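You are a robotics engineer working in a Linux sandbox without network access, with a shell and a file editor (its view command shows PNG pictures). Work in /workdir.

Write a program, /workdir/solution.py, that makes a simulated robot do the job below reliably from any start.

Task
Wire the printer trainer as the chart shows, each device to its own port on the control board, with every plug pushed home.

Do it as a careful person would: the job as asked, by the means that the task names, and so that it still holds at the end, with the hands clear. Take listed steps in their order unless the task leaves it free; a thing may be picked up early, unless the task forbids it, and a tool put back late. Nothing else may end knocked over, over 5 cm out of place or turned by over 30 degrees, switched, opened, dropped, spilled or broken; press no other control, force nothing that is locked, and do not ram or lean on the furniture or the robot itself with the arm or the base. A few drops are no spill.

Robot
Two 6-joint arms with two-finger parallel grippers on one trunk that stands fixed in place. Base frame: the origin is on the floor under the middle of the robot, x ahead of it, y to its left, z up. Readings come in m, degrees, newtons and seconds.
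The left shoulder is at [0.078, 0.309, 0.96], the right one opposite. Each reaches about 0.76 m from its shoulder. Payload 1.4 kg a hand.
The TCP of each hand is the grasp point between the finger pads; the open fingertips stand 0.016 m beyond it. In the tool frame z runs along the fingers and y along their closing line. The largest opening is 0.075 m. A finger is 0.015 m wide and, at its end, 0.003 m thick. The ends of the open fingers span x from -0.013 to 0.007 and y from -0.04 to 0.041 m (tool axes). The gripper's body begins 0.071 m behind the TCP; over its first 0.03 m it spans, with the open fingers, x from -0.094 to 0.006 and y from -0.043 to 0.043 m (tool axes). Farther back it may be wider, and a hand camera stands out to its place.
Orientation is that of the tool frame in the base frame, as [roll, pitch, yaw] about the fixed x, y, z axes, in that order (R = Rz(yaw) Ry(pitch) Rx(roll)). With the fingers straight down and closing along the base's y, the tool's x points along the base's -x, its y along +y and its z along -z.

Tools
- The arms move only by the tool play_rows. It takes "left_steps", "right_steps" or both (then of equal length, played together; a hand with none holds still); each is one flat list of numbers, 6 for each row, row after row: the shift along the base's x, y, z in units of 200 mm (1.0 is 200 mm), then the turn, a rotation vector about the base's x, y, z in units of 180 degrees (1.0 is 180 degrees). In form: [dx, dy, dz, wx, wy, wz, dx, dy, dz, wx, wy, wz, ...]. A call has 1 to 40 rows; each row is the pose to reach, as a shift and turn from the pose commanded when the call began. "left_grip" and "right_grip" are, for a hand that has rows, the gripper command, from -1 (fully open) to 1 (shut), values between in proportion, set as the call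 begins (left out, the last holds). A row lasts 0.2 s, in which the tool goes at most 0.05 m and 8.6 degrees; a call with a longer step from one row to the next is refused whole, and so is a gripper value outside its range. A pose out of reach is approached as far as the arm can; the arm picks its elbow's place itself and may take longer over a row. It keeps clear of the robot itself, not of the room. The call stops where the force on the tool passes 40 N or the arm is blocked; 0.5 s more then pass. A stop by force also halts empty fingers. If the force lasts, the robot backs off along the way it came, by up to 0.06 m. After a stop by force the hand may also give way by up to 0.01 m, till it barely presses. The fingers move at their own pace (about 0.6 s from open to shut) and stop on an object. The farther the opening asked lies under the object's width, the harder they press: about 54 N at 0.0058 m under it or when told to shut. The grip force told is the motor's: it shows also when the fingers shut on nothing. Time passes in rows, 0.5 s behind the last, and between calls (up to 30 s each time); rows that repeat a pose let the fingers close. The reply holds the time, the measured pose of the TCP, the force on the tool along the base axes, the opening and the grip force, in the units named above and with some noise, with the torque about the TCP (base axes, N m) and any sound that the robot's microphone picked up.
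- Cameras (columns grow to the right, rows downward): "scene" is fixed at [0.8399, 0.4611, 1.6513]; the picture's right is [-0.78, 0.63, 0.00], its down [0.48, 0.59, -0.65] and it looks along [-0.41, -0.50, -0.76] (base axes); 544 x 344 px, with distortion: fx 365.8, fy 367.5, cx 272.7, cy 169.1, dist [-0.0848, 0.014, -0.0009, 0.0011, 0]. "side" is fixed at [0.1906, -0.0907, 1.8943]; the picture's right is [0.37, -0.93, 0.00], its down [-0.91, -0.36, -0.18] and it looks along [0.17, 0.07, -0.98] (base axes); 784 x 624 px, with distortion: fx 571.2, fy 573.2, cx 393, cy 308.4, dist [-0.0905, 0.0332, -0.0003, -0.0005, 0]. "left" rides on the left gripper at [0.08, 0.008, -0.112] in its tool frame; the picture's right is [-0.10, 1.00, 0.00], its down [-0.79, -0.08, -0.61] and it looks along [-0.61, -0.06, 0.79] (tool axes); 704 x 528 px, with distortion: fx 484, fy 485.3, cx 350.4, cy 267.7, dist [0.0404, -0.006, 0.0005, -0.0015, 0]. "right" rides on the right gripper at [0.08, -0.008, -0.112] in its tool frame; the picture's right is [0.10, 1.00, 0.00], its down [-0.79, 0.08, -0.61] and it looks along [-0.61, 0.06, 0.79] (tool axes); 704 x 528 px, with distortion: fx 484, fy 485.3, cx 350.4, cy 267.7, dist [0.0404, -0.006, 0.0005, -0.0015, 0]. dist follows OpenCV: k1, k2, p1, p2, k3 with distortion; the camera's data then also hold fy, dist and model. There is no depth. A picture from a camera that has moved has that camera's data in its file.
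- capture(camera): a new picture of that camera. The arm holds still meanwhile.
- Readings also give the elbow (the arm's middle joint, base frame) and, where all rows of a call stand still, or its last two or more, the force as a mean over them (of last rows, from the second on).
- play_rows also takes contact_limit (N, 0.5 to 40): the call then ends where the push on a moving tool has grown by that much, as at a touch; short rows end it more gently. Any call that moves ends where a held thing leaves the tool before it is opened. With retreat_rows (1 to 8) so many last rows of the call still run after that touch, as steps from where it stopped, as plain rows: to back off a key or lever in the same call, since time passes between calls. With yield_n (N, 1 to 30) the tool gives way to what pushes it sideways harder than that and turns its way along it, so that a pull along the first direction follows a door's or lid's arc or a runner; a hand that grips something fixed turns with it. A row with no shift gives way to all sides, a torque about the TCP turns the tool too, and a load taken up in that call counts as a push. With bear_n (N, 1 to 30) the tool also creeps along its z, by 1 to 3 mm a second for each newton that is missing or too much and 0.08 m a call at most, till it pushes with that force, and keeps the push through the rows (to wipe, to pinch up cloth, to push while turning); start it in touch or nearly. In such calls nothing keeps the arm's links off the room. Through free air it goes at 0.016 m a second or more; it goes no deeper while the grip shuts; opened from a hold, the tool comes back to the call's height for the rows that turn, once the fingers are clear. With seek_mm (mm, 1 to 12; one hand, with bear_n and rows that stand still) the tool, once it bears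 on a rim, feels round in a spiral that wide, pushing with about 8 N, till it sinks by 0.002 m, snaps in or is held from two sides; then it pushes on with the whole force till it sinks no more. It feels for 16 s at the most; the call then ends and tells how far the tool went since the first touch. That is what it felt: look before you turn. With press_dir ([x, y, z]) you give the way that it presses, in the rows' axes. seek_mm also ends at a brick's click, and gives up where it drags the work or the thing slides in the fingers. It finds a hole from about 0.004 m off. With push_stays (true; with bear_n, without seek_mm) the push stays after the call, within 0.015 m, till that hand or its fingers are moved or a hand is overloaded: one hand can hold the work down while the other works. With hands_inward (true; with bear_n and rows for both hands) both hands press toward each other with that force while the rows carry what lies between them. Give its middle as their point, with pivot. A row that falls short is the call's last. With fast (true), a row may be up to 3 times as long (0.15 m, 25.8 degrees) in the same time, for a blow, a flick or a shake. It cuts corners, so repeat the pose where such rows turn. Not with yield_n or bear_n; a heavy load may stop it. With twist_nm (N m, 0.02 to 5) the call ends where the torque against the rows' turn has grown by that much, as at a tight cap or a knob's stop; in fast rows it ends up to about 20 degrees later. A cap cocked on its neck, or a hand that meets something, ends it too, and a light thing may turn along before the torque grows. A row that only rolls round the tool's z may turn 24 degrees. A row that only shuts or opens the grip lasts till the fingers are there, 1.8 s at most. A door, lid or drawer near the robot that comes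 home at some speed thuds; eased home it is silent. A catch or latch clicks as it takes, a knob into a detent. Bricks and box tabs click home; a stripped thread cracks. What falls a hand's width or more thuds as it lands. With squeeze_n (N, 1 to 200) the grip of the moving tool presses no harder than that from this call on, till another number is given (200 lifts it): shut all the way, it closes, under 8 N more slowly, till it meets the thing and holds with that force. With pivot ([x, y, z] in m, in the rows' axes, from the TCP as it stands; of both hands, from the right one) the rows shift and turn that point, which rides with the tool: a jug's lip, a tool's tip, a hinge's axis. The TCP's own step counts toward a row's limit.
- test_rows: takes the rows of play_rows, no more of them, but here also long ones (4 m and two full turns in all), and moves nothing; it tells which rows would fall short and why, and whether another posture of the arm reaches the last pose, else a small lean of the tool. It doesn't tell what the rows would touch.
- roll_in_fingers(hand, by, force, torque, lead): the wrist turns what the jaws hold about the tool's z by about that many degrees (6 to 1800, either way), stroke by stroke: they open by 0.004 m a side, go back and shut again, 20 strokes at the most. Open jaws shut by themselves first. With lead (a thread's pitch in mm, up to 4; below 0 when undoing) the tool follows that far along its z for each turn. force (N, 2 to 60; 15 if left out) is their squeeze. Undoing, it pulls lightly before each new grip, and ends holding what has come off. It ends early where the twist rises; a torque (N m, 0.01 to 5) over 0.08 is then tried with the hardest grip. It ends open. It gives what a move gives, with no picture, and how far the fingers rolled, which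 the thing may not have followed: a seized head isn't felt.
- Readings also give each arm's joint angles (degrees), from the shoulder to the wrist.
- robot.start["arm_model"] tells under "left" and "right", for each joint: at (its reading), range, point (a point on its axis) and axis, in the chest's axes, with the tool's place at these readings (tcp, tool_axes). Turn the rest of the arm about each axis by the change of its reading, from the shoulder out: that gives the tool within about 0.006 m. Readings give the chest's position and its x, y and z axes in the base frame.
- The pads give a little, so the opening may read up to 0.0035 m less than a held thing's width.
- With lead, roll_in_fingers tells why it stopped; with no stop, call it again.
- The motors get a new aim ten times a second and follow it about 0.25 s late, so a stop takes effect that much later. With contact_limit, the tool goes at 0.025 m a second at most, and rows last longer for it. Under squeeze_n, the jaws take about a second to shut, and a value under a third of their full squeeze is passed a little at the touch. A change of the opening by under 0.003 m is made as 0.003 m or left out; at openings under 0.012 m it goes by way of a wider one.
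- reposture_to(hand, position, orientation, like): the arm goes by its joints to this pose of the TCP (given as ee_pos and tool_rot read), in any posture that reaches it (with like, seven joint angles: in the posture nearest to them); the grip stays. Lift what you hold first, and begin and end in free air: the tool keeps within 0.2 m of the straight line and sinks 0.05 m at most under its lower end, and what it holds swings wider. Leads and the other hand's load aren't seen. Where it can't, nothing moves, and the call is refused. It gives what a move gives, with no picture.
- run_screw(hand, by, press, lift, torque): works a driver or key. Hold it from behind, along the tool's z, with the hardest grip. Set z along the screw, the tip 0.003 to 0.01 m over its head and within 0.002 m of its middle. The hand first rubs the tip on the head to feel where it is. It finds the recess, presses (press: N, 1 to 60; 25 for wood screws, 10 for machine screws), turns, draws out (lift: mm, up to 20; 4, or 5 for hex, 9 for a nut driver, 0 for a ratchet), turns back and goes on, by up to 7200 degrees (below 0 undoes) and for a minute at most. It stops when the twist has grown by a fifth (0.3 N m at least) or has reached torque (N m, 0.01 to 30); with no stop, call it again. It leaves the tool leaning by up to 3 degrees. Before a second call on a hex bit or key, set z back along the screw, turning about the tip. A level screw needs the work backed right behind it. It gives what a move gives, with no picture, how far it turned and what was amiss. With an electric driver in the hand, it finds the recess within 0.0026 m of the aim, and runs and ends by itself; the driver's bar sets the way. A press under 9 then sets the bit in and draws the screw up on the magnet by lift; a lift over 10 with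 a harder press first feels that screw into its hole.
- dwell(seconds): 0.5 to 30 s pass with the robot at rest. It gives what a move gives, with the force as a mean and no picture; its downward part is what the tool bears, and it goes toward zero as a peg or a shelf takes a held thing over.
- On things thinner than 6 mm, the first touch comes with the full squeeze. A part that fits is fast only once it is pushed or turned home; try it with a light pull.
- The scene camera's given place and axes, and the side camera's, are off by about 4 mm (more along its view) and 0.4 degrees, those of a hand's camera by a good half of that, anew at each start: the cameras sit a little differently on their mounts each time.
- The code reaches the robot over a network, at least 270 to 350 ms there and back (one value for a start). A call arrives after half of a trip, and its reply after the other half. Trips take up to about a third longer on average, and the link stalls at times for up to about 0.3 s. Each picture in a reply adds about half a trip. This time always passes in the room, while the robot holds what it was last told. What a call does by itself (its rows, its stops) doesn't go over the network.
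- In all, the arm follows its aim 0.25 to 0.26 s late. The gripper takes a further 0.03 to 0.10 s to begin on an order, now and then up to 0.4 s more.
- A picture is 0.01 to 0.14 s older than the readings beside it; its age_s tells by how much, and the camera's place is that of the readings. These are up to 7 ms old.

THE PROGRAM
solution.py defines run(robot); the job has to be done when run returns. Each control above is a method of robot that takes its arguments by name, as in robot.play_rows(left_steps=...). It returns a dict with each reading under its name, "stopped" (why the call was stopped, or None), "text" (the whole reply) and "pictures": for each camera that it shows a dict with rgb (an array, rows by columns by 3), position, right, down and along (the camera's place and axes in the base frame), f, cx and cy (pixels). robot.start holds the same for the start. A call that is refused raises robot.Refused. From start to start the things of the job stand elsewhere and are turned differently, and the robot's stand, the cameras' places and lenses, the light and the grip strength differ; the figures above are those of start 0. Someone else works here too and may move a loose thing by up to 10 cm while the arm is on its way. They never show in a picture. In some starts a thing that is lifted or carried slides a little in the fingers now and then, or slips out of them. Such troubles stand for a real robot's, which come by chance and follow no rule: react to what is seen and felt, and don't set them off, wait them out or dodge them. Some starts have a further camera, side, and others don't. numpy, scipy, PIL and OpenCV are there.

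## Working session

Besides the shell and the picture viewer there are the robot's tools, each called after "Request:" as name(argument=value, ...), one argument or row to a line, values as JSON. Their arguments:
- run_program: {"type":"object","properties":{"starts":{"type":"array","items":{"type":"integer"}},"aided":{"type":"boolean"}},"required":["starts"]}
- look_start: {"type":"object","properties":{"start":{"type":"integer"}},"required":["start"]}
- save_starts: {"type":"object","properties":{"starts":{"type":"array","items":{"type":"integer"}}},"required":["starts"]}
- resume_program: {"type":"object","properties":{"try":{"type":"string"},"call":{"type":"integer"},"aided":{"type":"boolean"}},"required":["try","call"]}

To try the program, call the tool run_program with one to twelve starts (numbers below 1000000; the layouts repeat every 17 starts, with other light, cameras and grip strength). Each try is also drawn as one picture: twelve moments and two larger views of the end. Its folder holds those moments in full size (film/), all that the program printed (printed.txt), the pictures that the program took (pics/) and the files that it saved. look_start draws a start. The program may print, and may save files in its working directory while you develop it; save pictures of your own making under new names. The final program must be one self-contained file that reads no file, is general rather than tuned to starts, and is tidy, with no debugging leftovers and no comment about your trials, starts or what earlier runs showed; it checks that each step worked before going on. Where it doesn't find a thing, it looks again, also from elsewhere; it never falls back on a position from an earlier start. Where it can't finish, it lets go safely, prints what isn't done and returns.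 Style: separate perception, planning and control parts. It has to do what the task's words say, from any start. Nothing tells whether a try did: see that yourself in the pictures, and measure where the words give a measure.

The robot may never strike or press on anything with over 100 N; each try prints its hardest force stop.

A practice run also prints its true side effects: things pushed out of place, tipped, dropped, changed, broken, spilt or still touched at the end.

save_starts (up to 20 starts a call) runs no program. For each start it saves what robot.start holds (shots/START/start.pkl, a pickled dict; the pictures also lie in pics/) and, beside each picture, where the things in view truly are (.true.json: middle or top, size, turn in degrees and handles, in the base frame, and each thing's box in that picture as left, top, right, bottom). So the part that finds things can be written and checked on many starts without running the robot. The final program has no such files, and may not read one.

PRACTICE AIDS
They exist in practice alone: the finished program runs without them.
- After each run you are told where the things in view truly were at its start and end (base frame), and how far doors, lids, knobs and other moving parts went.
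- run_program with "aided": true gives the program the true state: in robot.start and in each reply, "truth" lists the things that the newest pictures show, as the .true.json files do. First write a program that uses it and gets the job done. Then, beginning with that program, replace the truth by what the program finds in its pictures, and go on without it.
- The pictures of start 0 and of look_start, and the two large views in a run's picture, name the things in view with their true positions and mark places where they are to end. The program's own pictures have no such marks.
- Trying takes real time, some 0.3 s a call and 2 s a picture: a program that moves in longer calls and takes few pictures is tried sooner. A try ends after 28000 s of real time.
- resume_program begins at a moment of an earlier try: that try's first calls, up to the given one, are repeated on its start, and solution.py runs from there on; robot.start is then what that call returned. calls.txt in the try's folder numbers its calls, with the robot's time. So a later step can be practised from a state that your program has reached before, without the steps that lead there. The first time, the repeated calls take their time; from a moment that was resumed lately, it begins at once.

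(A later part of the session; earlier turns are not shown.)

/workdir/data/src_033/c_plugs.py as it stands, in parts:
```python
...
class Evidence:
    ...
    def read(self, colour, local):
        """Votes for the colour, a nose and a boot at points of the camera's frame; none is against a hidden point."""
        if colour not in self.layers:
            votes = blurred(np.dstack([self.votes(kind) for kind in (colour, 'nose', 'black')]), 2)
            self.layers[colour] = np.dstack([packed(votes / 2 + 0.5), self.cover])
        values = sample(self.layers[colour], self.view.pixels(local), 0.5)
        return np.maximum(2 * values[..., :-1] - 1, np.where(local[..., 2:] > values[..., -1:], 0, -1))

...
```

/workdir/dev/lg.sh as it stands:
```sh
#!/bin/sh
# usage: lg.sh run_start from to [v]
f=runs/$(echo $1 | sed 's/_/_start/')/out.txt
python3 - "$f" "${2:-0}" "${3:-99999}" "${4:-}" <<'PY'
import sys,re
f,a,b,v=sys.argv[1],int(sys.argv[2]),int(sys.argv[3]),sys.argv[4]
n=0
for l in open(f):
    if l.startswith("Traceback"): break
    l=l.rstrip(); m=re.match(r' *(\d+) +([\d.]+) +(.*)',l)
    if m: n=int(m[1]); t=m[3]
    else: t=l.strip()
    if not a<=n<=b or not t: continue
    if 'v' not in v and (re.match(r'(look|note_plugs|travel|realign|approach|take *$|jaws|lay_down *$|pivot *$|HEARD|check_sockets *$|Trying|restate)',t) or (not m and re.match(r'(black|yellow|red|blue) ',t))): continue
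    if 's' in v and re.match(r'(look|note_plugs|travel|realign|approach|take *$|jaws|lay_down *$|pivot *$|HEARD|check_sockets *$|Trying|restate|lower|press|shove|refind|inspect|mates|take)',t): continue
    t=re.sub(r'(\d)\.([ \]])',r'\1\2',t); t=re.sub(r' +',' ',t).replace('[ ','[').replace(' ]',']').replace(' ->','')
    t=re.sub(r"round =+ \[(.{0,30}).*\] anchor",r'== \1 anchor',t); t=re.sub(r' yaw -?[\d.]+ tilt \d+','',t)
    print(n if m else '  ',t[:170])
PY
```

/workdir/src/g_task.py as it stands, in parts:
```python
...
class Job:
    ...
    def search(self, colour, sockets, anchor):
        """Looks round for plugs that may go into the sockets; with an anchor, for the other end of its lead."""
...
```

```bash
cd /workdir; for s in 17 18 19 21 23 27; do echo "## $s"; grep -E "HANG|LAID|setback|unplug ->" runs/034_start$s/out.txt | cut -c1-150 | awk '{$2="";print}' ; done
```

```text
## 17
69  setback a pose is out of reach
126  HANG x -110 H 240 held [-109. 110. 245.] [ 91. -10. -9.] :: [-188. 170. 6.] y-177 t90 | [-148. 172. 6.] y-177 t90 | [-109.
144  LAID port X :: [-188. 170. 6.] y-177 t90 | [-148. 172. 6.] y-177 t90 | [-56. 120. 44.] y180 t1 | [-92. 156. 22.] y178 t79
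155  unplug -> True
157  HANG x -140 H 240 held [-141. -7. 246.] [91. -3. -9.] :: [-188. 170. 6.] y-177 t90 | [-148. 172. 6.] y-177 t90 | [-141. -4
179  LAID port E :: [-188. 170. 6.] y-177 t90 | [-148. 172. 6.] y-177 t90 | [-56. 0. 44.] y-180 t1 | [-61. 166. 22.] y120 t83
189  unplug -> True
191  HANG x -170 H 240 held [-170. -10. 242.] [91. -1. -9.] :: [-188. 170. 6.] y-177 t90 | [-148. 172. 6.] y-177 t90 | [-170. -8
214  LAID port E :: [-188. 170. 6.] y-177 t90 | [-148. 172. 6.] y-177 t90 | [-56. 0. 44.] y-180 t0 | [-90. 163. 23.] y131 t75
224  unplug -> True
226  HANG x -170 H 360 held [-172. 29. 366.] [ 90. -8. -19.] :: [-188. 170. 6.] y-177 t90 | [-148. 172. 6.] y-177 t90 | [-171.
249  LAID port Z :: [-188. 170. 6.] y-177 t90 | [-148. 172. 6.] y-177 t90 | [-56. 40. 44.] y180 t0 | [-155. 69. 13.] y125 t69
260  unplug -> True
262  HANG x -170 H 360 held [-176. -14. 363.] [ 90. -5. -19.] :: [-188. 170. 6.] y-177 t90 | [-148. 172. 6.] y-177 t90 | [-176.
285  LAID port E :: [-188. 170. 6.] y-177 t90 | [-148. 172. 6.] y-177 t90 | [-56. 0. 44.] y180 t0 | [-102. -15. 33.] y133 t83
298  unplug -> True
300  HANG x -140 H 240 held [-141. 113. 239.] [92. -0. -8.] :: [-188. 170. 6.] y-177 t90 | [-148. 172. 6.] y-177 t90 | [-142. 115
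324  LAID port X :: [-188. 170. 6.] y-177 t90 | [-148. 172. 6.] y-177 t90 | [-56. 120. 44.] y180 t2 | [-117. 158. 22.] y90 t90
335  unplug -> True
337  HANG x -170 H 300 held [-169. 109. 298.] [91. -2. -9.] :: [-188. 170. 6.] y-177 t90 | [-148. 172. 6.] y-177 t90 | [-170. 112
361  LAID port X :: [-188. 170. 6.] y-177 t90 | [-148. 172. 6.] y-177 t90 | [-56. 120. 44.] y180 t1 | [-152. 138. 11.] y117 t82
371  unplug -> True
373  HANG x -140 H 360 held [-146. -12. 362.] [ 91. -3. -19.] :: [-188. 170. 6.] y-177 t90 | [-148. 172. 6.] y-177 t90 | [-146.
397  LAID port E :: [-188. 170. 6.] y-177 t90 | [-148. 172. 6.] y-177 t90 | [-56. 0. 44.] y180 t2 | [-110. -3. 31.] y119 t81
407  unplug -> True
409  HANG x -110 H 240 held [-112. -7. 242.] [92. -2. -8.] :: [-188. 170. 6.] y-177 t90 | [-148. 172. 6.] y-177 t90 | [-112. -5
433  LAID port E :: [-188. 170. 6.] y-177 t90 | [-148. 172. 6.] y-177 t90 | [-56. 0. 44.] y180 t0 | [-111. -18. 32.] y132 t83
443  unplug -> True
445  HANG x -140 H 360 held [-139. 70. 358.] [ 91. -7. -19.] :: [-188. 170. 6.] y-177 t90 | [-148. 172. 6.] y-177 t90 | [-141.
467  LAID port Y :: [-188. 170. 6.] y-177 t90 | [-148. 172. 6.] y-177 t90 | [-56. 80. 44.] y180 t1 | [-121. 102. 31.] y114 t91
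478  unplug -> True
480  HANG x -170 H 360 held [-175. -12. 364.] [ 90. -5. -19.] :: [-188. 170. 6.] y-177 t90 | [-148. 172. 6.] y-177 t90 | [-176.
## 18
79  HANG x -170 H 300 held [-156. 115. 300.] [-91. -0. 13.] :: [-190. 192. 6.] y-179 t90 | [-150. 193. 6.] y-179 t90 | [-116.
100  LAID port X :: [-190. 192. 6.] y-179 t90 | [-150. 193. 6.] y-179 t90 | [-125. 97. 32.] y71 t83 | [-56. 120. 44.] y1 t0
111  unplug -> True
113  HANG x -170 H 360 held [-159. 33. 365.] [-90. -13. 21.] :: [-190. 192. 6.] y-179 t90 | [-150. 193. 6.] y-179 t90 | [-128.
135  LAID port Z :: [-190. 192. 6.] y-179 t90 | [-150. 193. 6.] y-179 t90 | [-132. 10. 29.] y80 t78 | [-56. 40. 44.] y0 t1
144  unplug -> True
146  HANG x -140 H 300 held [-129. 36. 300.] [-91. -7. 14.] :: [-190. 192. 6.] y-179 t90 | [-150. 193. 6.] y-179 t90 | [-110.
167  LAID port Z :: [-190. 192. 6.] y-179 t90 | [-150. 193. 6.] y-179 t90 | [-118. 32. 32.] y67 t83 | [-56. 40. 44.] y0 t0
178  unplug -> True
180  HANG x -110 H 240 held [-97. 117. 247.] [-91. -5. 9.] :: [-190. 192. 6.] y-179 t90 | [-150. 193. 6.] y-179 t90 | [-98. 49.
201  LAID port X :: [-190. 192. 6.] y-179 t90 | [-150. 193. 6.] y-179 t90 | [-138. 85. 25.] y83 t74 | [-56. 120. 44.] y-1 t1
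212  unplug -> True
220  HANG x -170 H 360 held [-159. 75. 365.] [-90. -13. 20.] :: [-190. 192. 6.] y-179 t90 | [-150. 193. 6.] y-179 t90 | [-149.
244  LAID port Y :: [-190. 192. 6.] y-179 t90 | [-150. 193. 6.] y-179 t90 | [-130. 48. 31.] y76 t90 | [-56. 80. 44.] y0 t1
255  unplug -> True
257  HANG x -110 H 300 held [-98. 119. 298.] [-91. -6. 12.] :: [-190. 192. 6.] y-179 t90 | [-150. 193. 6.] y-179 t90 | [-85. 79.
279  LAID port X :: [-190. 192. 6.] y-179 t90 | [-150. 193. 6.] y-179 t90 | [-102. 133. 30.] y57 t90 | [-56. 120. 44.] y0 t1
290  unplug -> True
298  HANG x -140 H 240 held [-130. -10. 240.] [-91. -5. 8.] :: [-190. 192. 6.] y-179 t90 | [-150. 193. 6.] y-179 t90 | [-37. -3
320  LAID port E :: [-190. 192. 6.] y-179 t90 | [-150. 193. 6.] y-179 t90 | [-6. 50. 21.] y2 t90 | [-55. 0. 44.] y0 t2
332  unplug -> True
334  HANG x -110 H 240 held [-96. 36. 244.] [-90. -5. 9.] :: [-190. 192. 6.] y-179 t90 | [-150. 193. 6.] y-179 t90 | [-16. 26.
357  LAID port Z :: [-190. 192. 6.] y-179 t90 | [-150. 193. 6.] y-179 t90 | [ 0. 83. 21.] y-1 t90 | [-56. 40. 44.] y0 t0
367  unplug -> True
369  HANG x -140 H 300 held [-128. 78. 302.] [-91. -6. 11.] :: [-190. 192. 6.] y-179 t90 | [-150. 193. 6.] y-179 t90 | [-92. 2
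392  LAID port Y :: [-190. 192. 6.] y-179 t90 | [-150. 193. 6.] y-179 t90 | [-113. 85. 31.] y61 t82 | [-56. 80. 44.] y0 t1
402  unplug -> True
404  HANG x -110 H 240 held [-97. 116. 245.] [-91. -4. 9.] :: [-190. 192. 6.] y-179 t90 | [-150. 193. 6.] y-179 t90 | [-92. 93.
427  LAID port X :: [-190. 192. 6.] y-179 t90 | [-150. 193. 6.] y-179 t90 | [-109. 132. 30.] y62 t90 | [-56. 120. 44.] y0 t0
437  unplug -> True
439  HANG x -170 H 360 held [-162. -7. 362.] [-90. -16. 21.] :: [-190. 192. 6.] y-179 t90 | [-150. 193. 6.] y-179 t90 | [-145.
## 19
84  setback the plug does not sit well in the fingers
127  HANG x -140 H 300 held [-158. 102. 290.] [91. -1. -9.] :: [-160. 102. 289.] y-178 t21 | [-91. 161. 30.] y-37 t14
145  LAID port X :: [-56. 120. 44.] y180 t1 | [-88. 158. 22.] y92 t90
157  unplug -> True
165  HANG x -140 H 240 held [-156. 106. 236.] [91. -1. -9.] :: [-157. 106. 235.] y-179 t23 | [-73. 161. 30.] y-94 t25
188  LAID port X :: [-56. 120. 44.] y180 t1 | [-57. 168. 23.] y-97 t74
199  unplug -> True
207  HANG x -110 H 360 held [-134. 73. 333.] [ 91. -17. -9.] :: [-137. 55. 351.] y-179 t11 | [-96. 116. 105.] y-46 t9
293  LAID port Y :: [-56. 80. 44.] y-180 t1 | [-73. 17. 33.] y143 t81
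303  unplug -> True
305  HANG x -110 H 360 held [-132. 63. 351.] [ 91. -4. -15.] :: [-133. 67. 350.] y-179 t23 | [-91. 109. 94.] y-42 t13
370  LAID port Y :: [-56. 80. 44.] y179 t2 | [-97. 50. 32.] y139 t81
381  unplug -> True
389  HANG x -140 H 240 held [-157. 103. 237.] [ 91. 0. -10.] :: [-159. 106. 236.] y-179 t23 | [-89. 69. 37.] y-92 t48
410  LAID port X :: [-56. 120. 44.] y180 t1 | [-96. 84. 30.] y150 t90
421  unplug -> True
429  HANG x -170 H 360 held [-189. -9. 347.] [ 88. -11. -22.] :: [-192. -8. 351.] y178 t24 | [-187. 18. 93.] y-39 t8
## 21
80  HANG x -110 H 240 held [-104. 123. 239.] [91. 1. -9.] :: [-103. 124. 238.] y-179 t20
100  LAID port X :: [-188. 181. 11.] y107 t80 | [-56. 120. 44.] y180 t0
110  unplug -> True
112  HANG x -170 H 360 held [-166. 120. 363.] [ 91. -11. -19.] :: [-180. 169. 120.] y77 t9 | [-165. 125. 360.] y-179 t21
156  LAID port X :: [-174. 153. 11.] y120 t85 | [-56. 120. 44.] y179 t1
167  unplug -> True
176  HANG x -170 H 360 held [-168. 42. 361.] [ 91. -7. -21.] :: [-185. 94. 109.] y68 t5 | [-166. 45. 361.] y-179 t25
198  LAID port Z :: [-165. 68. 12.] y121 t74 | [-56. 40. 44.] y179 t1
208  unplug -> True
210  HANG x -170 H 300 held [-166. 44. 302.] [91. -2. -9.] :: [-194. 89. 49.] y68 t7 | [-165. 46. 300.] y-179 t22
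234  LAID port Z :: [-186. 75. 11.] y116 t77 | [-56. 40. 44.] y179 t1
245  unplug -> True
247  HANG x -110 H 240 held [-105. 82. 239.] [91. -0. -8.] :: [-144. 82. 18.] y78 t29 | [-104. 83. 237.] y-179 t22
272  LAID port Y :: [-144. 74. 12.] y144 t72 | [-56. 80. 44.] y180 t0
284  unplug -> True
293  HANG x -110 H 300 held [-105. 80. 302.] [ 91. -1. -10.] :: [-127. 145. 48.] y60 t2 | [-104. 83. 301.] y-179 t22
317  LAID port Y :: [-187. 63. 10.] y146 t87 | [-56. 80. 44.] y179 t1
327  unplug -> True
329  HANG x -110 H 360 held [-107. 0. 361.] [ 91. -3. -20.] :: [-126. 54. 96.] y61 t5 | [-104. 3. 360.] y-179 t27
352  LAID port E :: [-191. -2. 8.] y155 t89 | [-56. 0. 44.] y179 t0
362  unplug -> True
364  HANG x -170 H 300 held [-168. 122. 298.] [91. -2. -9.] :: [-185. 157. 35.] y63 t10 | [-167. 124. 297.] y-179 t21
387  LAID port X :: [-184. 152. 11.] y123 t84 | [-56. 120. 44.] y180 t0
398  unplug -> True
400  HANG x -110 H 240 held [-103. 82. 239.] [91. -1. -8.] :: [-163. 151. 18.] y62 t25 | [-102. 83. 237.] y-179 t21
425  LAID port Y :: [-171. 136. 11.] y112 t84 | [-56. 80. 44.] y179 t2
435  unplug -> True
443  HANG x -140 H 300 held [-136. 2. 298.] [91. -2. -9.] :: [-142. 64. 36.] y58 t3 | [-134. 3. 298.] y-179 t21
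466  LAID port E :: [-159. 40. 12.] y130 t72 | [-56. 0. 44.] y180 t0
478  unplug -> True
487  HANG x -170 H 300 held [-167. 40. 298.] [91. -1. -8.] :: [-179. 70. 36.] y62 t11 | [-166. 41. 297.] y-180 t21
509  LAID port Z :: [-177. 65. 10.] y133 t75 | [-56. 40. 44.] y179 t2
519  unplug -> True
521  HANG x -140 H 240 held [-135. 122. 240.] [91. -1. -9.] :: [-161. 84. 16.] y76 t43 | [-135. 123. 239.] y-179 t22
543  LAID port X :: [-148. 88. 11.] y157 t84 | [-56. 120. 44.] y180 t1
## 23
83  HANG x -140 H 360 held [-148. 117. 352.] [-92. -9. 20.] :: [-109. 85. 113.] y-130 t14 | [-150. 114. 350.] y0 t20
102  LAID port X :: [-135. 107. 26.] y71 t75 | [-56. 120. 44.] y2 t1
113  unplug -> True
121  HANG x -110 H 360 held [-120. 78. 350.] [-92. -13. 17.] :: [-112. 23. 96.] y-138 t4 | [-122. 76. 348.] y-1 t19
142  LAID port Y :: [-108. 105. 30.] y46 t81 | [-56. 80. 44.] y0 t0
152  unplug -> True
154  HANG x -140 H 300 held [-150. 38. 289.] [-92. -8. 10.] :: [-131. 5. 34.] y-130 t10 | [-152. 35. 285.] y-2 t16
175  LAID port Z :: [-161. 10. 11.] y69 t68 | [-56. 40. 44.] y0 t1
188  unplug -> True
196  HANG x -170 H 360 held [-179. 79. 354.] [-91. -15. 15.] :: [-139. 29. 106.] y-134 t11 | [-182. 78. 351.] y-1 t16
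218  LAID port Y :: [-153. 32. 15.] y82 t70 | [-56. 80. 44.] y0 t0
229  unplug -> True
231  HANG x -170 H 240 held [-182. -2. 234.] [-92. -3. 10.] :: [-145. 20. 17.] y-94 t36 | [-183. -2. 231.] y-2 t20
253  LAID port E :: [-153. 17. 13.] y12 t73 | [-56. 0. 44.] y0 t1
263  unplug -> True
265  HANG x -170 H 360 held [-180. 123. 362.] [-91. -15. 14.] :: [-146. 64. 110.] y-136 t9 | [-182. 119. 357.] y-1 t16
305  LAID port X :: [-153. 77. 15.] y83 t70 | [-56. 119. 44.] y1 t2
315  unplug -> True
323  HANG x -140 H 300 held [-149. 120. 294.] [-92. -4. 8.] :: [-107. 83. 40.] y-131 t12 | [-150. 119. 292.] y-1 t19
345  LAID port X :: [-119. 127. 29.] y58 t80 | [-56. 120. 44.] y1 t0
358  unplug -> True
367  HANG x -110 H 300 held [-120. 37. 295.] [-92. -8. 14.] :: [-86. 14. 43.] y-129 t13 | [-121. 36. 293.] y-2 t19
389  LAID port Z :: [-98. 61. 30.] y42 t80 | [-56. 40. 44.] y1 t1
400  unplug -> True
409  HANG x -140 H 300 held [-148. 120. 287.] [-91. -2. 8.] :: [-108. 64. 39.] y-140 t26 | [-150. 122. 290.] y-1 t20
449  LAID port X :: [-106. 133. 28.] y55 t90 | [-56. 120. 43.] y1 t0
459  unplug -> True
461  HANG x -110 H 360 held [-124. 9. 347.] [-97. -17. 20.] :: [-97. -27. 98.] y-141 t23 | [-127. 7. 343.] y-7 t20
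484  LAID port E :: [-94. 2. 34.] y58 t101 | [-56. 0. 44.] y1 t0
494  unplug -> True
503  HANG x -110 H 300 held [-117. 39. 289.] [-92. -9. 12.] :: [-68. -14. 43.] y-140 t29 | [-119. 38. 287.] y-2 t18
526  LAID port Z :: [-52. -19. 34.] y-4 t103 | [-56. 40. 44.] y0 t0
538  unplug -> True
T=j.arm.tool()@j.hold.frame();  x %.0f H %.0f'%(LAND_X*1e3,LAND_H*1e3),'held',mm(plug_middle(T)).round(),hl(j.arm.tool()),'::',moved_true(j
## 27
81  HANG x -140 H 360 held [-157. 109. 356.] [ 93. -2. -19.] :: [-180. -204. 6.] y-18 t90 | [-154. 114. 355.] y-177 t23 | [-128.
98  LAID port X :: [-180. -204. 6.] y-18 t90 | [-56. 120. 44.] y180 t1 | [-109. 158. 22.] y95 t90
108  unplug -> True
110  HANG x -140 H 300 held [-150. 73. 302.] [91. -0. -9.] :: [-180. -204. 6.] y-18 t90 | [-147. 77. 300.] y-178 t23 | [-113. 140.
135  LAID port Y :: [-180. -204. 6.] y-18 t90 | [-56. 80. 44.] y180 t1 | [-129. 82. 30.] y122 t80
148  unplug -> True
150  HANG x -110 H 300 held [-122. 112. 298.] [92. -0. -9.] :: [-180. -204. 6.] y-18 t90 | [-120. 115. 297.] y-179 t23 | [-105. 171.
174  LAID port X :: [-180. -204. 6.] y-18 t90 | [-56. 120. 44.] y180 t0 | [-130. 158. 18.] y92 t89
184  unplug -> True
193  HANG x -110 H 300 held [-121. 113. 297.] [91. -0. -8.] :: [-180. -204. 6.] y-18 t90 | [-120. 116. 296.] y-179 t22 | [-85. 165.
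216  LAID port X :: [-180. -204. 6.] y-18 t90 | [-56. 120. 44.] y180 t1 | [-128. 158. 18.] y91 t90
226  unplug -> True
234  HANG x -110 H 300 held [-119. 34. 296.] [91. -1. -8.] :: [-180. -204. 6.] y-18 t90 | [-117. 36. 296.] y-179 t22 | [-82. 105.
256  LAID port Z :: [-180. -204. 6.] y-18 t90 | [-55. 40. 44.] y180 t5 | [-99. -1. 31.] y145 t80
266  unplug -> True
275  HANG x -140 H 300 held [-150. -4. 300.] [91. 1. -9.] :: [-180. -204. 6.] y-18 t90 | [-148. -3. 300.] y-179 t22 | [-123. 45.
299  LAID port E :: [-180. -204. 6.] y-18 t90 | [-56. 0. 44.] y179 t1 | [-122. 3. 31.] y130 t90
311  unplug -> True
319  HANG x -140 H 360 held [-154. 108. 349.] [ 92. -5. -15.] :: [-180. -204. 6.] y-18 t90 | [-153. 112. 349.] y-179 t23 | [-115. 1
343  LAID port X :: [-180. -204. 6.] y-18 t90 | [-56. 120. 44.] y179 t0 | [-132. 158. 18.] y90 t89
354  unplug -> True
356  HANG x -140 H 300 held [-148. 36. 300.] [91. -1. -9.] :: [-180. -204. 6.] y-18 t90 | [-147. 38. 300.] y-179 t22 | [-116. 100.
379  LAID port Z :: [-180. -204. 6.] y-18 t90 | [-56. 40. 44.] y180 t2 | [-124. 38. 31.] y132 t90
389  unplug -> True
391  HANG x -170 H 360 held [-184. -7. 359.] [ 91. -3. -16.] :: [-180. -204. 6.] y-18 t90 | [-182. -5. 359.] y-179 t25 | [-148.
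413  LAID port E :: [-180. -204. 6.] y-18 t90 | [-56. 0. 44.] y179 t0 | [-156. 40. 13.] y107 t68
425  unplug -> True
427  HANG x -110 H 300 held [-119. 114. 296.] [92. -0. -9.] :: [-180. -204. 6.] y-18 t90 | [-119. 116. 297.] y-179 t22 | [-92. 139.
451  LAID port X :: [-180. -204. 6.] y-18 t90 | [-56. 120. 44.] y179 t0 | [-132. 158. 18.] y90 t89
463  unplug -> True
465  HANG x -170 H 300 held [-179. 33. 300.] [91. -1. -9.] :: [-180. -204. 6.] y-18 t90 | [-178. 35. 300.] y-180 t22 | [-152. 90.
489  LAID port Z :: [-180. -204. 6.] y-18 t90 | [-56. 40. 44.] y179 t0 | [-155. 89. 14.] y102 t68
499  unplug -> True
501  HANG x -170 H 360 held [-182. 31. 354.] [ 92. -2. -16.] :: [-180. -204. 6.] y-18 t90 | [-181. 35. 353.] y-178 t25 | [-190.
522  LAID port Z :: [-180. -204. 6.] y-18 t90 | [-56. 40. 44.] y179 t2 | [-154. 100. 14.] y96 t69
532  unplug -> True
```

View /workdir/runs/034_start27/film.png

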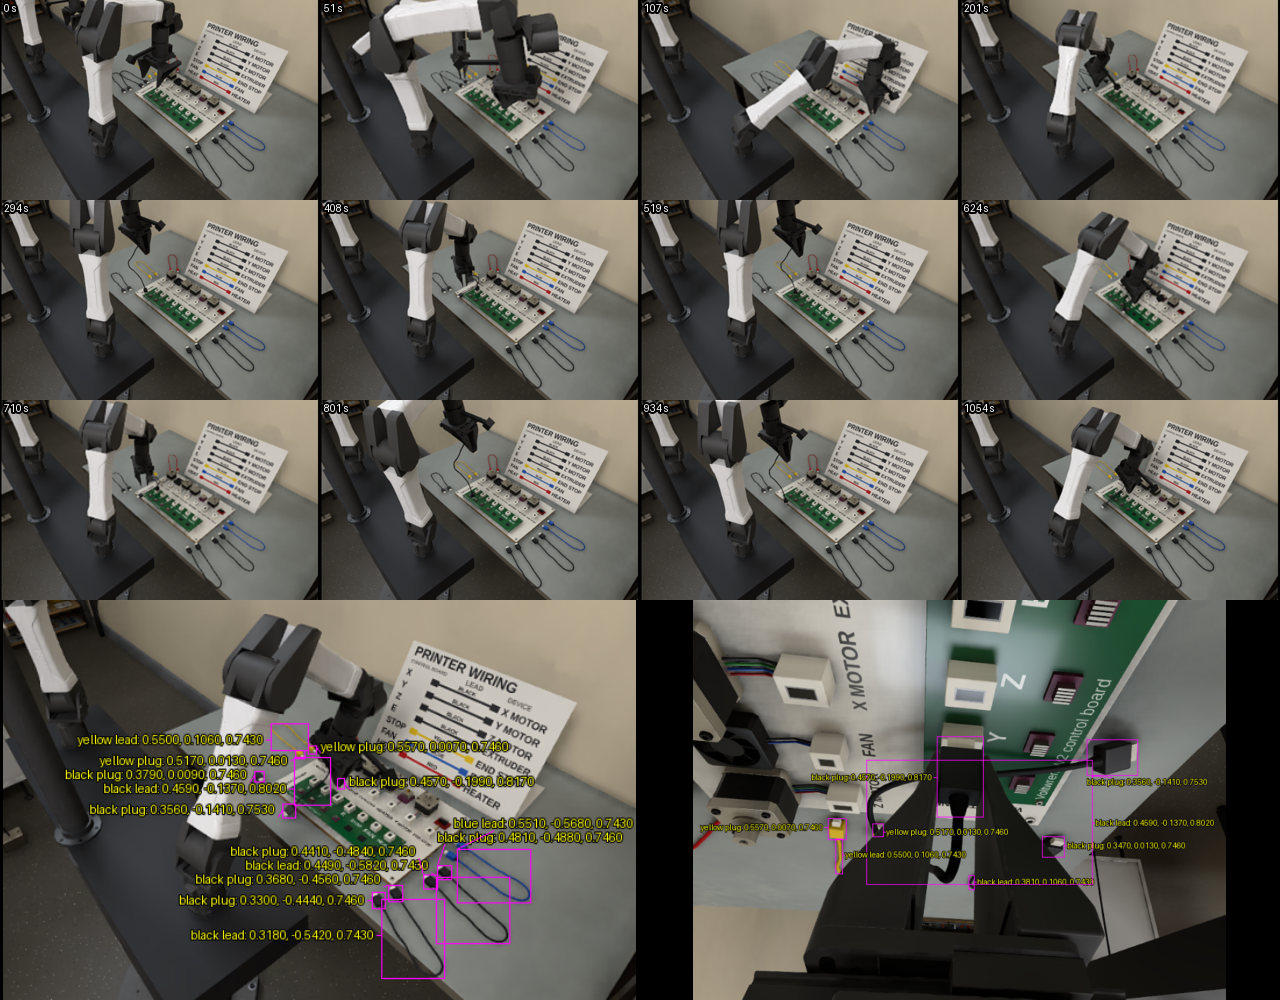

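```bash
cd /workdir; cat > dev/ins3.py <<'EOF'
import glob,re,sys,collections
import numpy as np
rows=[]
for f in sorted(glob.glob('runs/%s_start*/out.txt'%sys.argv[1])):
    L=open(f).read().split('\n')
    for i,l in enumerate(L):
        m=re.search(r'ENTER (\S+) \((.*?)\) \((\S+), array\(\[(.*?)\]\), (?:np.float64\()?(-?[\d.]+)',l)
        if m:
            e=[x for x in L[max(0,i-3):i] if 'enter ->' in x]; res='E!'; stop=''
            for x in L[i+1:i+25]:
                if 'ENTER' in x: break
                if '>>' in x: stop='STOP'
                if 'push_home ->' in x: res='SNAP' if 'SNAP' in x else 'MISS'; break
            rows.append((m[1]+' '+m[2],res,m[3],m[4],m[5],e[0].split('->')[1] if e else '',f[10:-8],l.split()[0],stop))
c=collections.defaultdict(collections.Counter)
for r in rows: c[r[0]][r[1]]+=1; c[r[0]]['second']+=float(r[2])>4.9; c[r[0]]['stop']+=bool(r[-1])
for k in sorted(c): print(k,dict(c[k]))
for r in rows:
    if r[1]!='SNAP' or len(sys.argv)>2: print(*r)
EOF
python3 dev/ins3.py 034 all | cut -c1-170; grep -h -B4 -A3 ">>" runs/034_start{21,27}/out.txt | cut -c1-150 | head -60
```

```text
1 3, 5 {'SNAP': 19, 'second': 8, 'stop': 5, 'E!': 1}
2 3.5, 5.5 {'SNAP': 15, 'second': 12, 'stop': 3, 'E!': 3, 'MISS': 3}
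2 4.5, 6.5 {'SNAP': 9, 'second': 4, 'stop': 1, 'E!': 2, 'MISS': 1}
3.5 4.5, 6.5 {'SNAP': 18, 'second': 6, 'stop': 3, 'MISS': 1}
2 3.5, 5.5 SNAP 5.5 -1.3, -1.5 -2.4  port X True [ 2.3 -1.  -3. ] TRUE [0. 0. 6.] yaw 0 tilt 1 tart17 138 
2 4.5, 6.5 SNAP 4.5 -1. , -0.5 -3.5  port E True [ 1.1 -1.1 -3.7] TRUE [0. 0. 6.] yaw 0 tilt 1 tart17 169 
1 3, 5 SNAP 5 -1.8, -1.1 -3.3  port E True [ 1.1 -1.6 -3.9] TRUE [0. 0. 5.] yaw 0 tilt 0 tart17 204 
1 3, 5 SNAP 3 -0.4, -0.9 -4.2  port Z True [ 1.2 -0.4 -4.6] TRUE [0. 0. 6.] yaw 0 tilt 1 tart17 239 
2 3.5, 5.5 SNAP 3.5 -0.8, -1.1 -4.2  port E True [ 1.1  0.  -4.3] TRUE [0. 0. 5.] yaw 0 tilt 0 tart17 274 STOP
1 3, 5 SNAP 5 -0.8, -1.7 -3.0  port X True [ 2.3 -1.  -2.8] TRUE [0. 0. 6.] yaw 0 tilt 2 tart17 314 
2 3.5, 5.5 SNAP 3.5  0.3, -0.7 -2.5  port X True [ 1.6 -0.7 -2.1] TRUE [0. 0. 6.] yaw 0 tilt 1 tart17 350 STOP
2 4.5, 6.5 SNAP 6.5 -1.6, -0.9 -1.9  port E True [ 1.  -1.6 -2.7] TRUE [0. 0. 5.] yaw 0 tilt 2 tart17 387 
3.5 4.5, 6.5 SNAP 6.5 -2. , -0.7 -2.3  port E True [ 1.1 -2.5 -3.3] TRUE [0. 0. 6.] yaw 0 tilt 1 tart17 423 
3.5 4.5, 6.5 SNAP 4.5  0.1, -0.7 -3.7  port Y True [ 1.5  0.2 -3.5] TRUE [0. 0. 6.] yaw 0 tilt 1 tart17 457 
3.5 4.5, 6.5 SNAP 6.5 -2.3,  1.1 -2.7  port X True [ 0.3 -0.3 -2.9] TRUE [0. 0. 5.] yaw 1 tilt 1 tart18 93 
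2 3.5, 5.5 SNAP 3.5 -0.4,  0.4 -3.0  port Z True [-0.5 -1.  -2.6] TRUE [0. 0. 5.] yaw 0 tilt 1 tart18 126 
2 3.5, 5.5 SNAP 3.5 0.2, 1.1 -2.3  port Z True [-0.  -0.7 -2.3] TRUE [0. 0. 6.] yaw 0 tilt 1 tart18 157 
2 3.5, 5.5 SNAP 5.5 -2.3,  0.9 -2.6  port X True [ 0.4  0.7 -2.8] TRUE [0. 0. 5.] yaw -1 tilt 1 tart18 192 
2 3.5, 5.5 SNAP 5.5 -0.1,  2.3 -2.5  port Y True [ 0.  -1.4 -3. ] TRUE [0. 0. 5.] yaw 0 tilt 1 tart18 234 
3.5 4.5, 6.5 SNAP 4.5 -0.5,  0.8 -3.1  port X True [-0.3 -0.6 -2.6] TRUE [0. 0. 6.] yaw 0 tilt 1 tart18 269 
3.5 4.5, 6.5 SNAP 4.5 -0.5,  0.8 -3.7  port E True [-0.2 -0.2 -3.6] TRUE [0. 0. 5.] yaw 0 tilt 2 tart18 311 
1 3, 5 SNAP 3 -0.1,  1.2 -2.2  port Z True [-0.8  0.  -2.1] TRUE [0. 0. 6.] yaw -1 tilt 1 tart18 347 
1 3, 5 SNAP 3 0.7, 1.4 -1.8  port Y True [-0.5 -0.2 -1.7] TRUE [0. 0. 5.] yaw 0 tilt 1 tart18 382 
1 3, 5 SNAP 3 0.1, 1.1 -2.8  port X True [ 0.2 -0.2 -2.3] TRUE [0. 0. 5.] yaw 0 tilt 1 tart18 417 
2 4.5, 6.5 E! 4.5 27.8, 22.8 -0.4  port E False [-22.7 -28.1   0.5] TRUE none tart18 451 
1 3, 5 SNAP 3 1. , 1.6 -2.4  port E True [-0.2 -0.7 -2.6] TRUE [0. 0. 6.] yaw 0 tilt 1 tart18 471 
1 3, 5 SNAP 3  3.6, -0.6 -2.3  port X True [ 0.9  3.5 -2.2] TRUE [0. 0. 5.] yaw 0 tilt 1 tart19 138 
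3.5 4.5, 6.5 SNAP 6.5  5. , -0.2 -2.3  port X True [-0.1  2.8 -1.9] TRUE [0. 0. 6.] yaw 0 tilt 1 tart19 178 
2 3.5, 5.5 E! 3.5  8.1, 24.4 -5.7  port Y False [-24.3   8.4  -4.8] TRUE none tart19 218 
1 3, 5 E! 3 7.3, 2.1 -1.1  port Y False [-2.1  7.6  0.3] TRUE [-5.  9.  8.] yaw 1 tilt 18 tart19 236 
2 3.5, 5.5 MISS 5.5  2.5, -4.7 -1.5  port Y True [ 3.6  1.  -0.8] TRUE [ 3. -0.  8.] yaw 0 tilt 2 tart19 260 
1 3, 5 SNAP 3  3.3, -0.6 -2.1  port Y True [ 0.6  2.5 -2.7] TRUE [ 0. -0.  5.] yaw 0 tilt 1 tart19 282 STOP
2 4.5, 6.5 E! 6.5 26.8, 25.9 -8.7  port Y False [-25.8  27.2  -7.8] TRUE none tart19 318 
2 3.5, 5.5 E! 5.5 20.9, 26.  -7.5  port Y False [-25.9  21.1  -6.8] TRUE none tart19 338 
2 3.5, 5.5 SNAP 3.5  3.7, -1.3 -2.5  port Y True [ 1.   1.7 -3. ] TRUE [ 0. -0.  5.] yaw -1 tilt 2 tart19 360 
3.5 4.5, 6.5 SNAP 4.5  5. , -0.5 -2.4  port X True [ 0.9  3.3 -2.4] TRUE [0. 0. 5.] yaw -1 tilt 2 tart19 400 
2 3.5, 5.5 MISS 5.5 -0.9, -3.5 -4.3  port E True [ 1.2 -2.1 -3.9] TRUE [ 2. -6.  8.] yaw -1 tilt 3 tart19 441 
2 4.5, 6.5 MISS 4.5 1.6, 0.9 -4.1  port E True [-2.   0.2 -3.4] TRUE [-1. -4.  8.] yaw -1 tilt 1 tart19 469 
2 3.5, 5.5 SNAP 5.5 2. , 1.6 -3.6  port X True [-1.1  1.9 -4.1] TRUE [0. 0. 5.] yaw 0 tilt 1 tart21 93 
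3.5 4.5, 6.5 MISS 4.5  1.2, -1.  -0.7  port X True [-0.1  0.7  0.9] TRUE [2. 0. 8.] yaw -1 tilt 2 tart21 125 
1 3, 5 SNAP 5 1.7, 0.7 -1.1  port X True [-1.3  0.7 -2.2] TRUE [0. 0. 5.] yaw -1 tilt 1 tart21 145 STOP
1 3, 5 SNAP 3 2.2, 1.7 -2.8  port Z True [-1.5  2.2 -2.9] TRUE [ 0. -0.  5.] yaw -1 tilt 1 tart21 188 
3.5 4.5, 6.5 SNAP 4.5 -1.1, -0.3 -1.6  port Z True [-1.4  0.9 -2.1] TRUE [ 0. -0.  5.] yaw -1 tilt 1 tart21 223 STOP
3.5 4.5, 6.5 SNAP 6.5 0.3, 1.8 -2.1  port Y True [-1.5  0.6 -2.5] TRUE [ 0. -0.  6.] yaw 0 tilt 1 tart21 261 STOP
1 3, 5 SNAP 5 1.7, 2.1 -2.8  port Y True [-1.4  1.9 -2.2] TRUE [ 0. -0.  5.] yaw 0 tilt 1 tart21 307 
2 4.5, 6.5 SNAP 6.5 0.6, 1.8 -1.6  port E True [-2.   0.3 -2.5] TRUE [0. 0. 5.] yaw -1 tilt 0 tart21 343 
2 3.5, 5.5 SNAP 5.5 1.5, 1.5 -2.3  port X True [-1.3  1.4 -2.5] TRUE [0. 0. 5.] yaw 0 tilt 0 tart21 378 
1 3, 5 SNAP 5 0.7, 1.2 -1.9  port Y True [-1.8  2.  -1.7] TRUE [ 0. -0.  5.] yaw -1 tilt 2 tart21 414 STOP
3.5 4.5, 6.5 SNAP 4.5 1.3, 1.8 -2.7  port E True [-1.8  1.6 -2.5] TRUE [0. 0. 6.] yaw -1 tilt 0 tart21 456 
1 3, 5 SNAP 3 2.6, 2.  -3.2  port Z True [-1.5  1.8 -2.8] TRUE [ 0. -0.  5.] yaw -1 tilt 1 tart21 499 
3.5 4.5, 6.5 SNAP 4.5 1.4, 1.5 -3.2  port X True [-1.3  1.6 -3.3] TRUE [-1.  0.  5.] yaw 0 tilt 1 tart21 533 
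2 4.5, 6.5 SNAP 4.5 1.3, 0.8 -2.8  port X True [-1.2 -1.5 -3.2] TRUE [0. 0. 6.] yaw 2 tilt 1 tart23 95 
3.5 4.5, 6.5 SNAP 4.5 1.9, 1.5 -2.6  port Y True [-1.6 -2.4 -2.5] TRUE [0. 0. 6.] yaw 0 tilt 0 tart23 132 
2 4.5, 6.5 SNAP 4.5 1. , 0.9 -1.2  port Z True [-0.8 -0.8 -1.4] TRUE [0. 0. 6.] yaw 0 tilt 1 tart23 165 
2 3.5, 5.5 SNAP 3.5 1.5, 2.3 -1.9  port Y True [-1.2 -3.2 -3.3] TRUE [0. 0. 6.] yaw 0 tilt 0 tart23 208 
1 3, 5 SNAP 3 2.3, 2.6 -0.8  port E True [-1.8 -1.7 -2.1] TRUE [-1.  0.  6.] yaw 0 tilt 1 tart23 242 STOP
2 3.5, 5.5 MISS 5.5  1.1, -2.  0.2  port X True [ 1.2 -0.6  0.7] TRUE [ 2. -1.  8.] yaw 1 tilt 1 tart23 277 
3.5 4.5, 6.5 SNAP 6.5 0.5, 0.  -0.6  port X True [-0.7 -0.  -1.6] TRUE [ 0. -1.  5.] yaw 1 tilt 2 tart23 295 
2 4.5, 6.5 SNAP 4.5 2.5, 0.9 -1.9  port X True [-1.5 -3.5 -3. ] TRUE [0. 0. 6.] yaw 0 tilt 0 tart23 335 
3.5 4.5, 6.5 SNAP 4.5 1.3, 0.2 -2.7  port Z True [-1.8 -2.6 -2.8] TRUE [0. 0. 5.] yaw 1 tilt 0 tart23 379 
2 3.5, 5.5 E! 5.5 2.2, 2.  -5.5  port X False [-1.4 -5.5 -5. ] TRUE [0. 1. 6.] yaw 0 tilt 3 tart23 421 
2 3.5, 5.5 SNAP 3.5 1.7, 1.3 -2.9  port X True [-1.2 -1.8 -2.7] TRUE [0. 0. 6.] yaw 1 tilt 0 tart23 439 
3.5 4.5, 6.5 SNAP 4.5 1.2, 0.8 -1.7  port E True [-1.3 -1.5 -2.1] TRUE [0. 0. 6.] yaw 1 tilt 0 tart23 474 
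2 4.5, 6.5 SNAP 4.5 1.5, 1.4 -3.0  port Z True [-1.9 -2.5 -2.5] TRUE [-1.  0.  6.] yaw 0 tilt 1 tart23 516 
2 4.5, 6.5 SNAP 4.5 1.9, 0.7 -3.8  port X True [-0.6  2.8 -4. ] TRUE [0. 0. 5.] yaw 0 tilt 2 tart27 92 
2 3.5, 5.5 SNAP 5.5 1. , 0.8 -2.0  port Y True [-0.8  0.2 -2.6] TRUE [ 0. -0.  5.] yaw 0 tilt 1 tart27 124 STOP
2 3.5, 5.5 SNAP 5.5 2.1, 1.3 -3.2  port X True [-0.8  2.2 -2.9] TRUE [0. 0. 5.] yaw 0 tilt 2 tart27 164 
3.5 4.5, 6.5 SNAP 4.5 2.2, 1.6 -3.6  port X True [-0.9  1.9 -3.8] TRUE [0. 0. 5.] yaw 0 tilt 1 tart27 206 
2 3.5, 5.5 SNAP 3.5 2.5, 2.2 -2.1  port Z True [-2.7  2.4 -2.6] TRUE [-1. -0.  6.] yaw -1 tilt 1 tart27 246 
3.5 4.5, 6.5 SNAP 6.5 2.5, 0.7 -3.5  port E True [-1.4  0.6 -3.2] TRUE [0. 0. 5.] yaw -1 tilt 2 tart27 289 
1 3, 5 SNAP 5 2.4, 1.2 -3.0  port X True [-1.4  2.9 -2.7] TRUE [0. 0. 6.] yaw -1 tilt 1 tart27 333 
2 4.5, 6.5 SNAP 6.5 2.3, 1.3 -3.5  port Z True [-1.5  1.  -3.1] TRUE [ 0. -0.  6.] yaw 0 tilt 2 tart27 368 STOP
1 3, 5 SNAP 3 1.5, 0.1 -3.1  port E True [-0.4  1.3 -3.8] TRUE [0. 0. 5.] yaw -1 tilt 0 tart27 403 STOP
3.5 4.5, 6.5 SNAP 4.5 1.7, 0.6 -3.9  port X True [-0.9  2.6 -3.7] TRUE [0. 0. 6.] yaw -1 tilt 0 tart27 440 STOP
1 3, 5 SNAP 5 0.1, 1.  -3.2  port Z True [-1.1  0.1 -3.1] TRUE [ 0. -0.  5.] yaw -1 tilt 0 tart27 479 
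1 3, 5 SNAP 5 1.2, 1.2 -2.3  port Z True [-1.1  0.2 -2.4] TRUE [ 0. -0.  6.] yaw -1 tilt 2 tart27 512 
 144  333.0      shove -> 5.2 off [-0.5 -1.   2.3] [ 90. -19.  -0.] F [ 0.4 -0.6  9.2]
 145  333.0    enter -> port X True [-1.3  0.7 -2.2] TRUE [0. 0. 5.] yaw -1 tilt 1
 145  333.0    ENTER 1 (3, 5) (5, array([1.7, 0.7]), np.float64(-1.1))
 146  335.9      press -> 12 tip [-58.2 121.3  31.7]
   >> stopped in row 3 (right hand): the force on the tool passed its limit at 40 N (the readings are from after the stop); the commanded pose is now 
 147  337.4        HEARD snap
 147  337.4      !! press the right arm was stopped
 148  337.4    push_home -> SNAP TRUE [ 0.  0. -0.] yaw -1 tilt 1
--
 222  472.4      shove -> 5.2 off [-1.6  1.8  3. ] [ 89. -22.   0.] F [-4.7  0.   7.3]
 223  472.4    enter -> port Z True [-1.4  0.9 -2.1] TRUE [ 0. -0.  5.] yaw -1 tilt 1
 223  472.4    ENTER 3.5 (4.5, 6.5) (4.5, array([-1.1, -0.3]), np.float64(-1.6))
 224  475.4      press -> 12 tip [-57.9  40.2  31.3]
   >> stopped in row 4 (right hand): the force on the tool passed its limit at 40 N (the readings are from after the stop); the commanded pose is now 
 225  476.9        HEARD snap
 225  476.9      !! press the right arm was stopped
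 226  476.9    push_home -> SNAP TRUE [ 0. -0. -0.] yaw -1 tilt 1
--
 260  538.9      shove -> 5.2 off [0.3 0.3 3.2] [ 90. -20.   0.] F [-5.1 -1.9  7.4]
 261  538.9    enter -> port Y True [-1.5  0.6 -2.5] TRUE [ 0. -0.  6.] yaw 0 tilt 1
 261  538.9    ENTER 3.5 (4.5, 6.5) (6.5, array([0.3, 1.8]), np.float64(-2.1))
 262  541.9      press -> 12 tip [-57.7  80.5  30.8]
   >> stopped in row 4 (right hand): the force on the tool passed its limit at 40 N (the readings are from after the stop); the commanded pose is now 
 263  543.4        HEARD snap
 263  543.4      !! press the right arm was stopped
 264  543.4    push_home -> SNAP TRUE [ 0. -0. -0.] yaw 0 tilt 1
--
 413  812.3      shove -> 5.2 off [-0.7  1.5  3.7] [ 90. -19.  -0.] F [-5.1 -2.2  7.3]
 414  812.3    enter -> port Y True [-1.8  2.  -1.7] TRUE [ 0. -0.  5.] yaw -1 tilt 2
 414  812.3    ENTER 1 (3, 5) (5, array([0.7, 1.2]), np.float64(-1.9))
 415  815.2      press -> 12 tip [-57.8  80.4  31.4]
   >> stopped in row 4 (right hand): the force on the tool passed its limit at 40 N (the readings are from after the stop); the commanded pose is now 
 416  816.8        HEARD snap
 416  816.8      !! press the right arm was stopped
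 417  816.8    push_home -> SNAP TRUE [ 0. -0. -0.] yaw -1 tilt 2
--
 123  318.8      shove -> 5.2 off [-0.  -0.8  2.9] [ 90. -20.  -0.] F [-5.  -1.9  8.8]
 124  318.8    enter -> port Y True [-0.8  0.2 -2.6] TRUE [ 0. -0.  5.] yaw 0 tilt 1
 124  318.8    ENTER 2 (3.5, 5.5) (5.5, array([1. , 0.8]), np.float64(-2.0))
 125  321.8      press -> 12 tip [-57.7  80.2  30.4]
   >> stopped in row 4 (right hand): the force on the tool passed its limit at 40 N (the readings are from after the stop); the commanded pose is now 
 126  323.4        HEARD snap
 126  323.4      !! press the right arm was stopped
 127  323.4    push_home -> SNAP TRUE [ 0. -0. -0.] yaw 0 tilt 1
--
 367  759.9      shove -> 5.2 off [-0.1 -1.1  3.9] [ 90. -19.   0.] F [-4.5 -0.9  6.4]
 368  759.9    enter -> port Z True [-1.5  1.  -3.1] TRUE [ 0. -0.  6.] yaw 0 tilt 2
 368  759.9    ENTER 2 (4.5, 6.5) (6.5, array([2.3, 1.3]), np.float64(-3.5))
 369  763.0      press -> 12 tip [-57.5  40.3  29.9]
   >> stopped in row 4 (right hand): the force on the tool passed its limit at 40 N (the readings are from after the stop); the commanded pose is now 
 370  764.6        HEARD snap
 370  764.6      !! press the right arm was stopped
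 371  764.6    push_home -> SNAP TRUE [ 0. -0. -0.] yaw 0 tilt 2
--
 401  819.8      press -> 1 tip [-62.3   4.5  31.7]
 402  822.2      shove -> 5.2 off [-0.1 -0.2  2.8] [ 90. -22.   0.] F [-4.4 -0.2  7.8]
 403  822.2    enter -> port E True [-0.4  1.3 -3.8] TRUE [0. 0. 5.] yaw -1 tilt 0
 403  822.2    ENTER 1 (3, 5) (3, array([1.5, 0.1]), np.float64(-3.1))
   >> stopped in row 8 (right hand): the force on the tool passed its limit at 40 N (the readings are from after the stop); the commanded pose is now 
 404  825.6        HEARD snap
```

```bash
cd /workdir; sh dev/lg.sh 034_19 189 262 | cut -c1-190; sh dev/lg.sh 034_18 437 472 | cut -c1-190
```

```text
195 lower off [-1.4 -1 -0.8] F [-1.4 -0.3 2.6]
199 inspect hold [-4.2 -0.2 11.3] 17.8 q45.23 tip [-55.4 120.6 59.7] gap 15.9 [err [-0.3 -1.4 1.7]]
199 take gap 15.9
199 unplug True
203 shove 0.0 off [0.8 3.4 30.2] [90 -23 -0] F [-5.8 -6.2 28]
203 sink 32 True
205 inspect hold [-19.1 1 36.3] 34.0 G q37.54 tip [-53.1 190.6 12.1] gap 15.9 [err [-3.3 22.2 9.7]]
205 gauge hold [-19.1 1 36.3] 34.0 G
207 HANG x -110 H 360 held [-134 73 333] [91 -17 -9] :: [-137 55 351] y-179 t11 | [-96 116 105] y-46 t9
212 inspect hold [-19.4 1.3 36.4] 32.0 G q36.82 tip [-55.6 77 34] gap 15.9 [no truth]
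215 lower off [-0.4 -1.3 -2.6] F [-0.9 -0.4 1.4]
216 press 2 tip [-86.5 91.1 29.1]
218 enter port Y False [-24.3 8.4 -4.8] TRUE none
218 ENTER 2 (3.5, 5.5) (3.5, array([8.1, 24.4]), np.float64(-5.7))
223 shove 0.0 off [0.9 0.6 1.4] [92 -18 -2] F [0.4 0.4 1.9]
223 sink 25 False
224 shove 0.0 off [0.9 0.6 10.1] [92 -18 -2] F [-0.2 -0.6 9.9]
224 sink 16 True
226 inspect hold [-5.3 0.1 13.6] 19.0 G q41.05 tip [-11.5 71.3 11.9] gap 15.9 [err [-0.3 0.5 -0.1]]
226 gauge hold [-5.3 0.1 13.6] 19.0 G
230 inspect hold [-5.3 -0.2 13.4] 20.6 G q45.90 tip [-50.3 74 40.8] gap 15.9 [err [0.1 0.8 0.6]]
234 lower off [0.1 0.3 1.2] F [-2.6 -2.6 3.2]
235 press 1 tip [-64.2 90.3 33.6]
236 enter port Y False [-2.1 7.6 0.3] TRUE [-5 9 8]
236 ENTER 1 (3, 5) (3, array([7.3, 2.1]), np.float64(-1.1))
241 shove 0.0 off [0.3 -0.5 14.3] [91 -4 -6] F [-2 -0.4 11.1]
241 sink 27 True
243 inspect hold [-5 -0.2 12.6] 20.9 G q45.46 tip [-12.6 94.1 13.1] gap 15.9 [err [-0.6 0.2 1.3]]
243 gauge hold [-5 -0.2 12.6] 20.9 G
247 shove 0.0 off [2.1 -3.8 1.7] [89 -20 -0] F [-3.4 -2.8 1.5]
247 sweep 1
252 inspect hold [-4.9 -0.3 12.7] 20.8 G q43.42 tip [-49.6 73.1 41.5] gap 15.9 [err [-0.3 -0.5 0.5]]
256 lower off [1.2 1.3 -1.2] F [-2.6 -1 0.3]
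257 press 2 tip [-56.4 84.5 33.5]
258 press 2 tip [-57.4 85.5 33.3]
259 shove 5.2 off [-1 -1.3 4.2] [90 -20 0] F [-4.2 -1.1 8.8]
260 enter port Y True [3.6 1 -0.8] TRUE [3 -0 8]
260 ENTER 2 (3.5, 5.5) (5.5, array([2.5, -4.7]), np.float64(-1.5))
261 press 12 tip [-52.6 80.4 33.5]
262 press 20 tip [-55.2 81.2 31.8]
437 inspect hold [-0.9 0.1 12.9] 20.6 G q39.82 tip [-57 119.6 60.8] gap 16.0 [err [0 -0.3 0.8]]
437 take gap 16.0
437 unplug True
439 HANG x -170 H 360 held [-162 -7 362] [-90 -16 21] :: [-190 192 6] y-179 t90 | [-150 193 6] y-179 t90 | [-145 -36 113] y-122 t10 | [-162 -9 361] y0 t22
445 inspect hold [-0.6 0.1 13] 21.2 G q46.22 tip [-49.3 5.3 45] gap 16.0 [err [0.1 -0.2 1]]
448 lower off [1.5 -3.1 6.5] F [-1.6 0.5 2.7]
449 press 2 tip [-84.9 -30.8 34.4]
451 enter port E False [-22.7 -28.1 0.5] TRUE none
451 ENTER 2 (4.5, 6.5) (4.5, array([27.8, 22.8]), np.float64(-0.4))
457 shove 0.0 off [0.1 -0.6 14.6] [-93 -9 2] F [1.6 -2.3 8]
457 sink 14 True
459 inspect hold [-0.8 0.3 13.1] 21.5 G q45.51 tip [-84.7 -13.9 22.6] gap 16.0 [err [-0.6 0.1 0.1]]
459 gauge hold [-0.8 0.3 13.1] 21.5 G
464 inspect hold [-0.9 0.1 13.2] 20.8 G q42.10 tip [-51.2 -0.1 48.3] gap 16.0 [err [-0 -0.1 0.4]]
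468 lower off [-0.2 1.4 -1.5] F [-2.6 2.3 1.8]
469 press 1 tip [-63.8 -4 32.3]
470 shove 5.2 off [1.3 0.1 3.3] [-90 -20 0] F [6.5 -3 5.6]
471 enter port E True [-0.2 -0.7 -2.6] TRUE [0 0 6]
471 ENTER 1 (3, 5) (3, array([1 , 1.6]), np.float64(-2.4))
472 press 12 tip [-56 -1.5 30.6]
```

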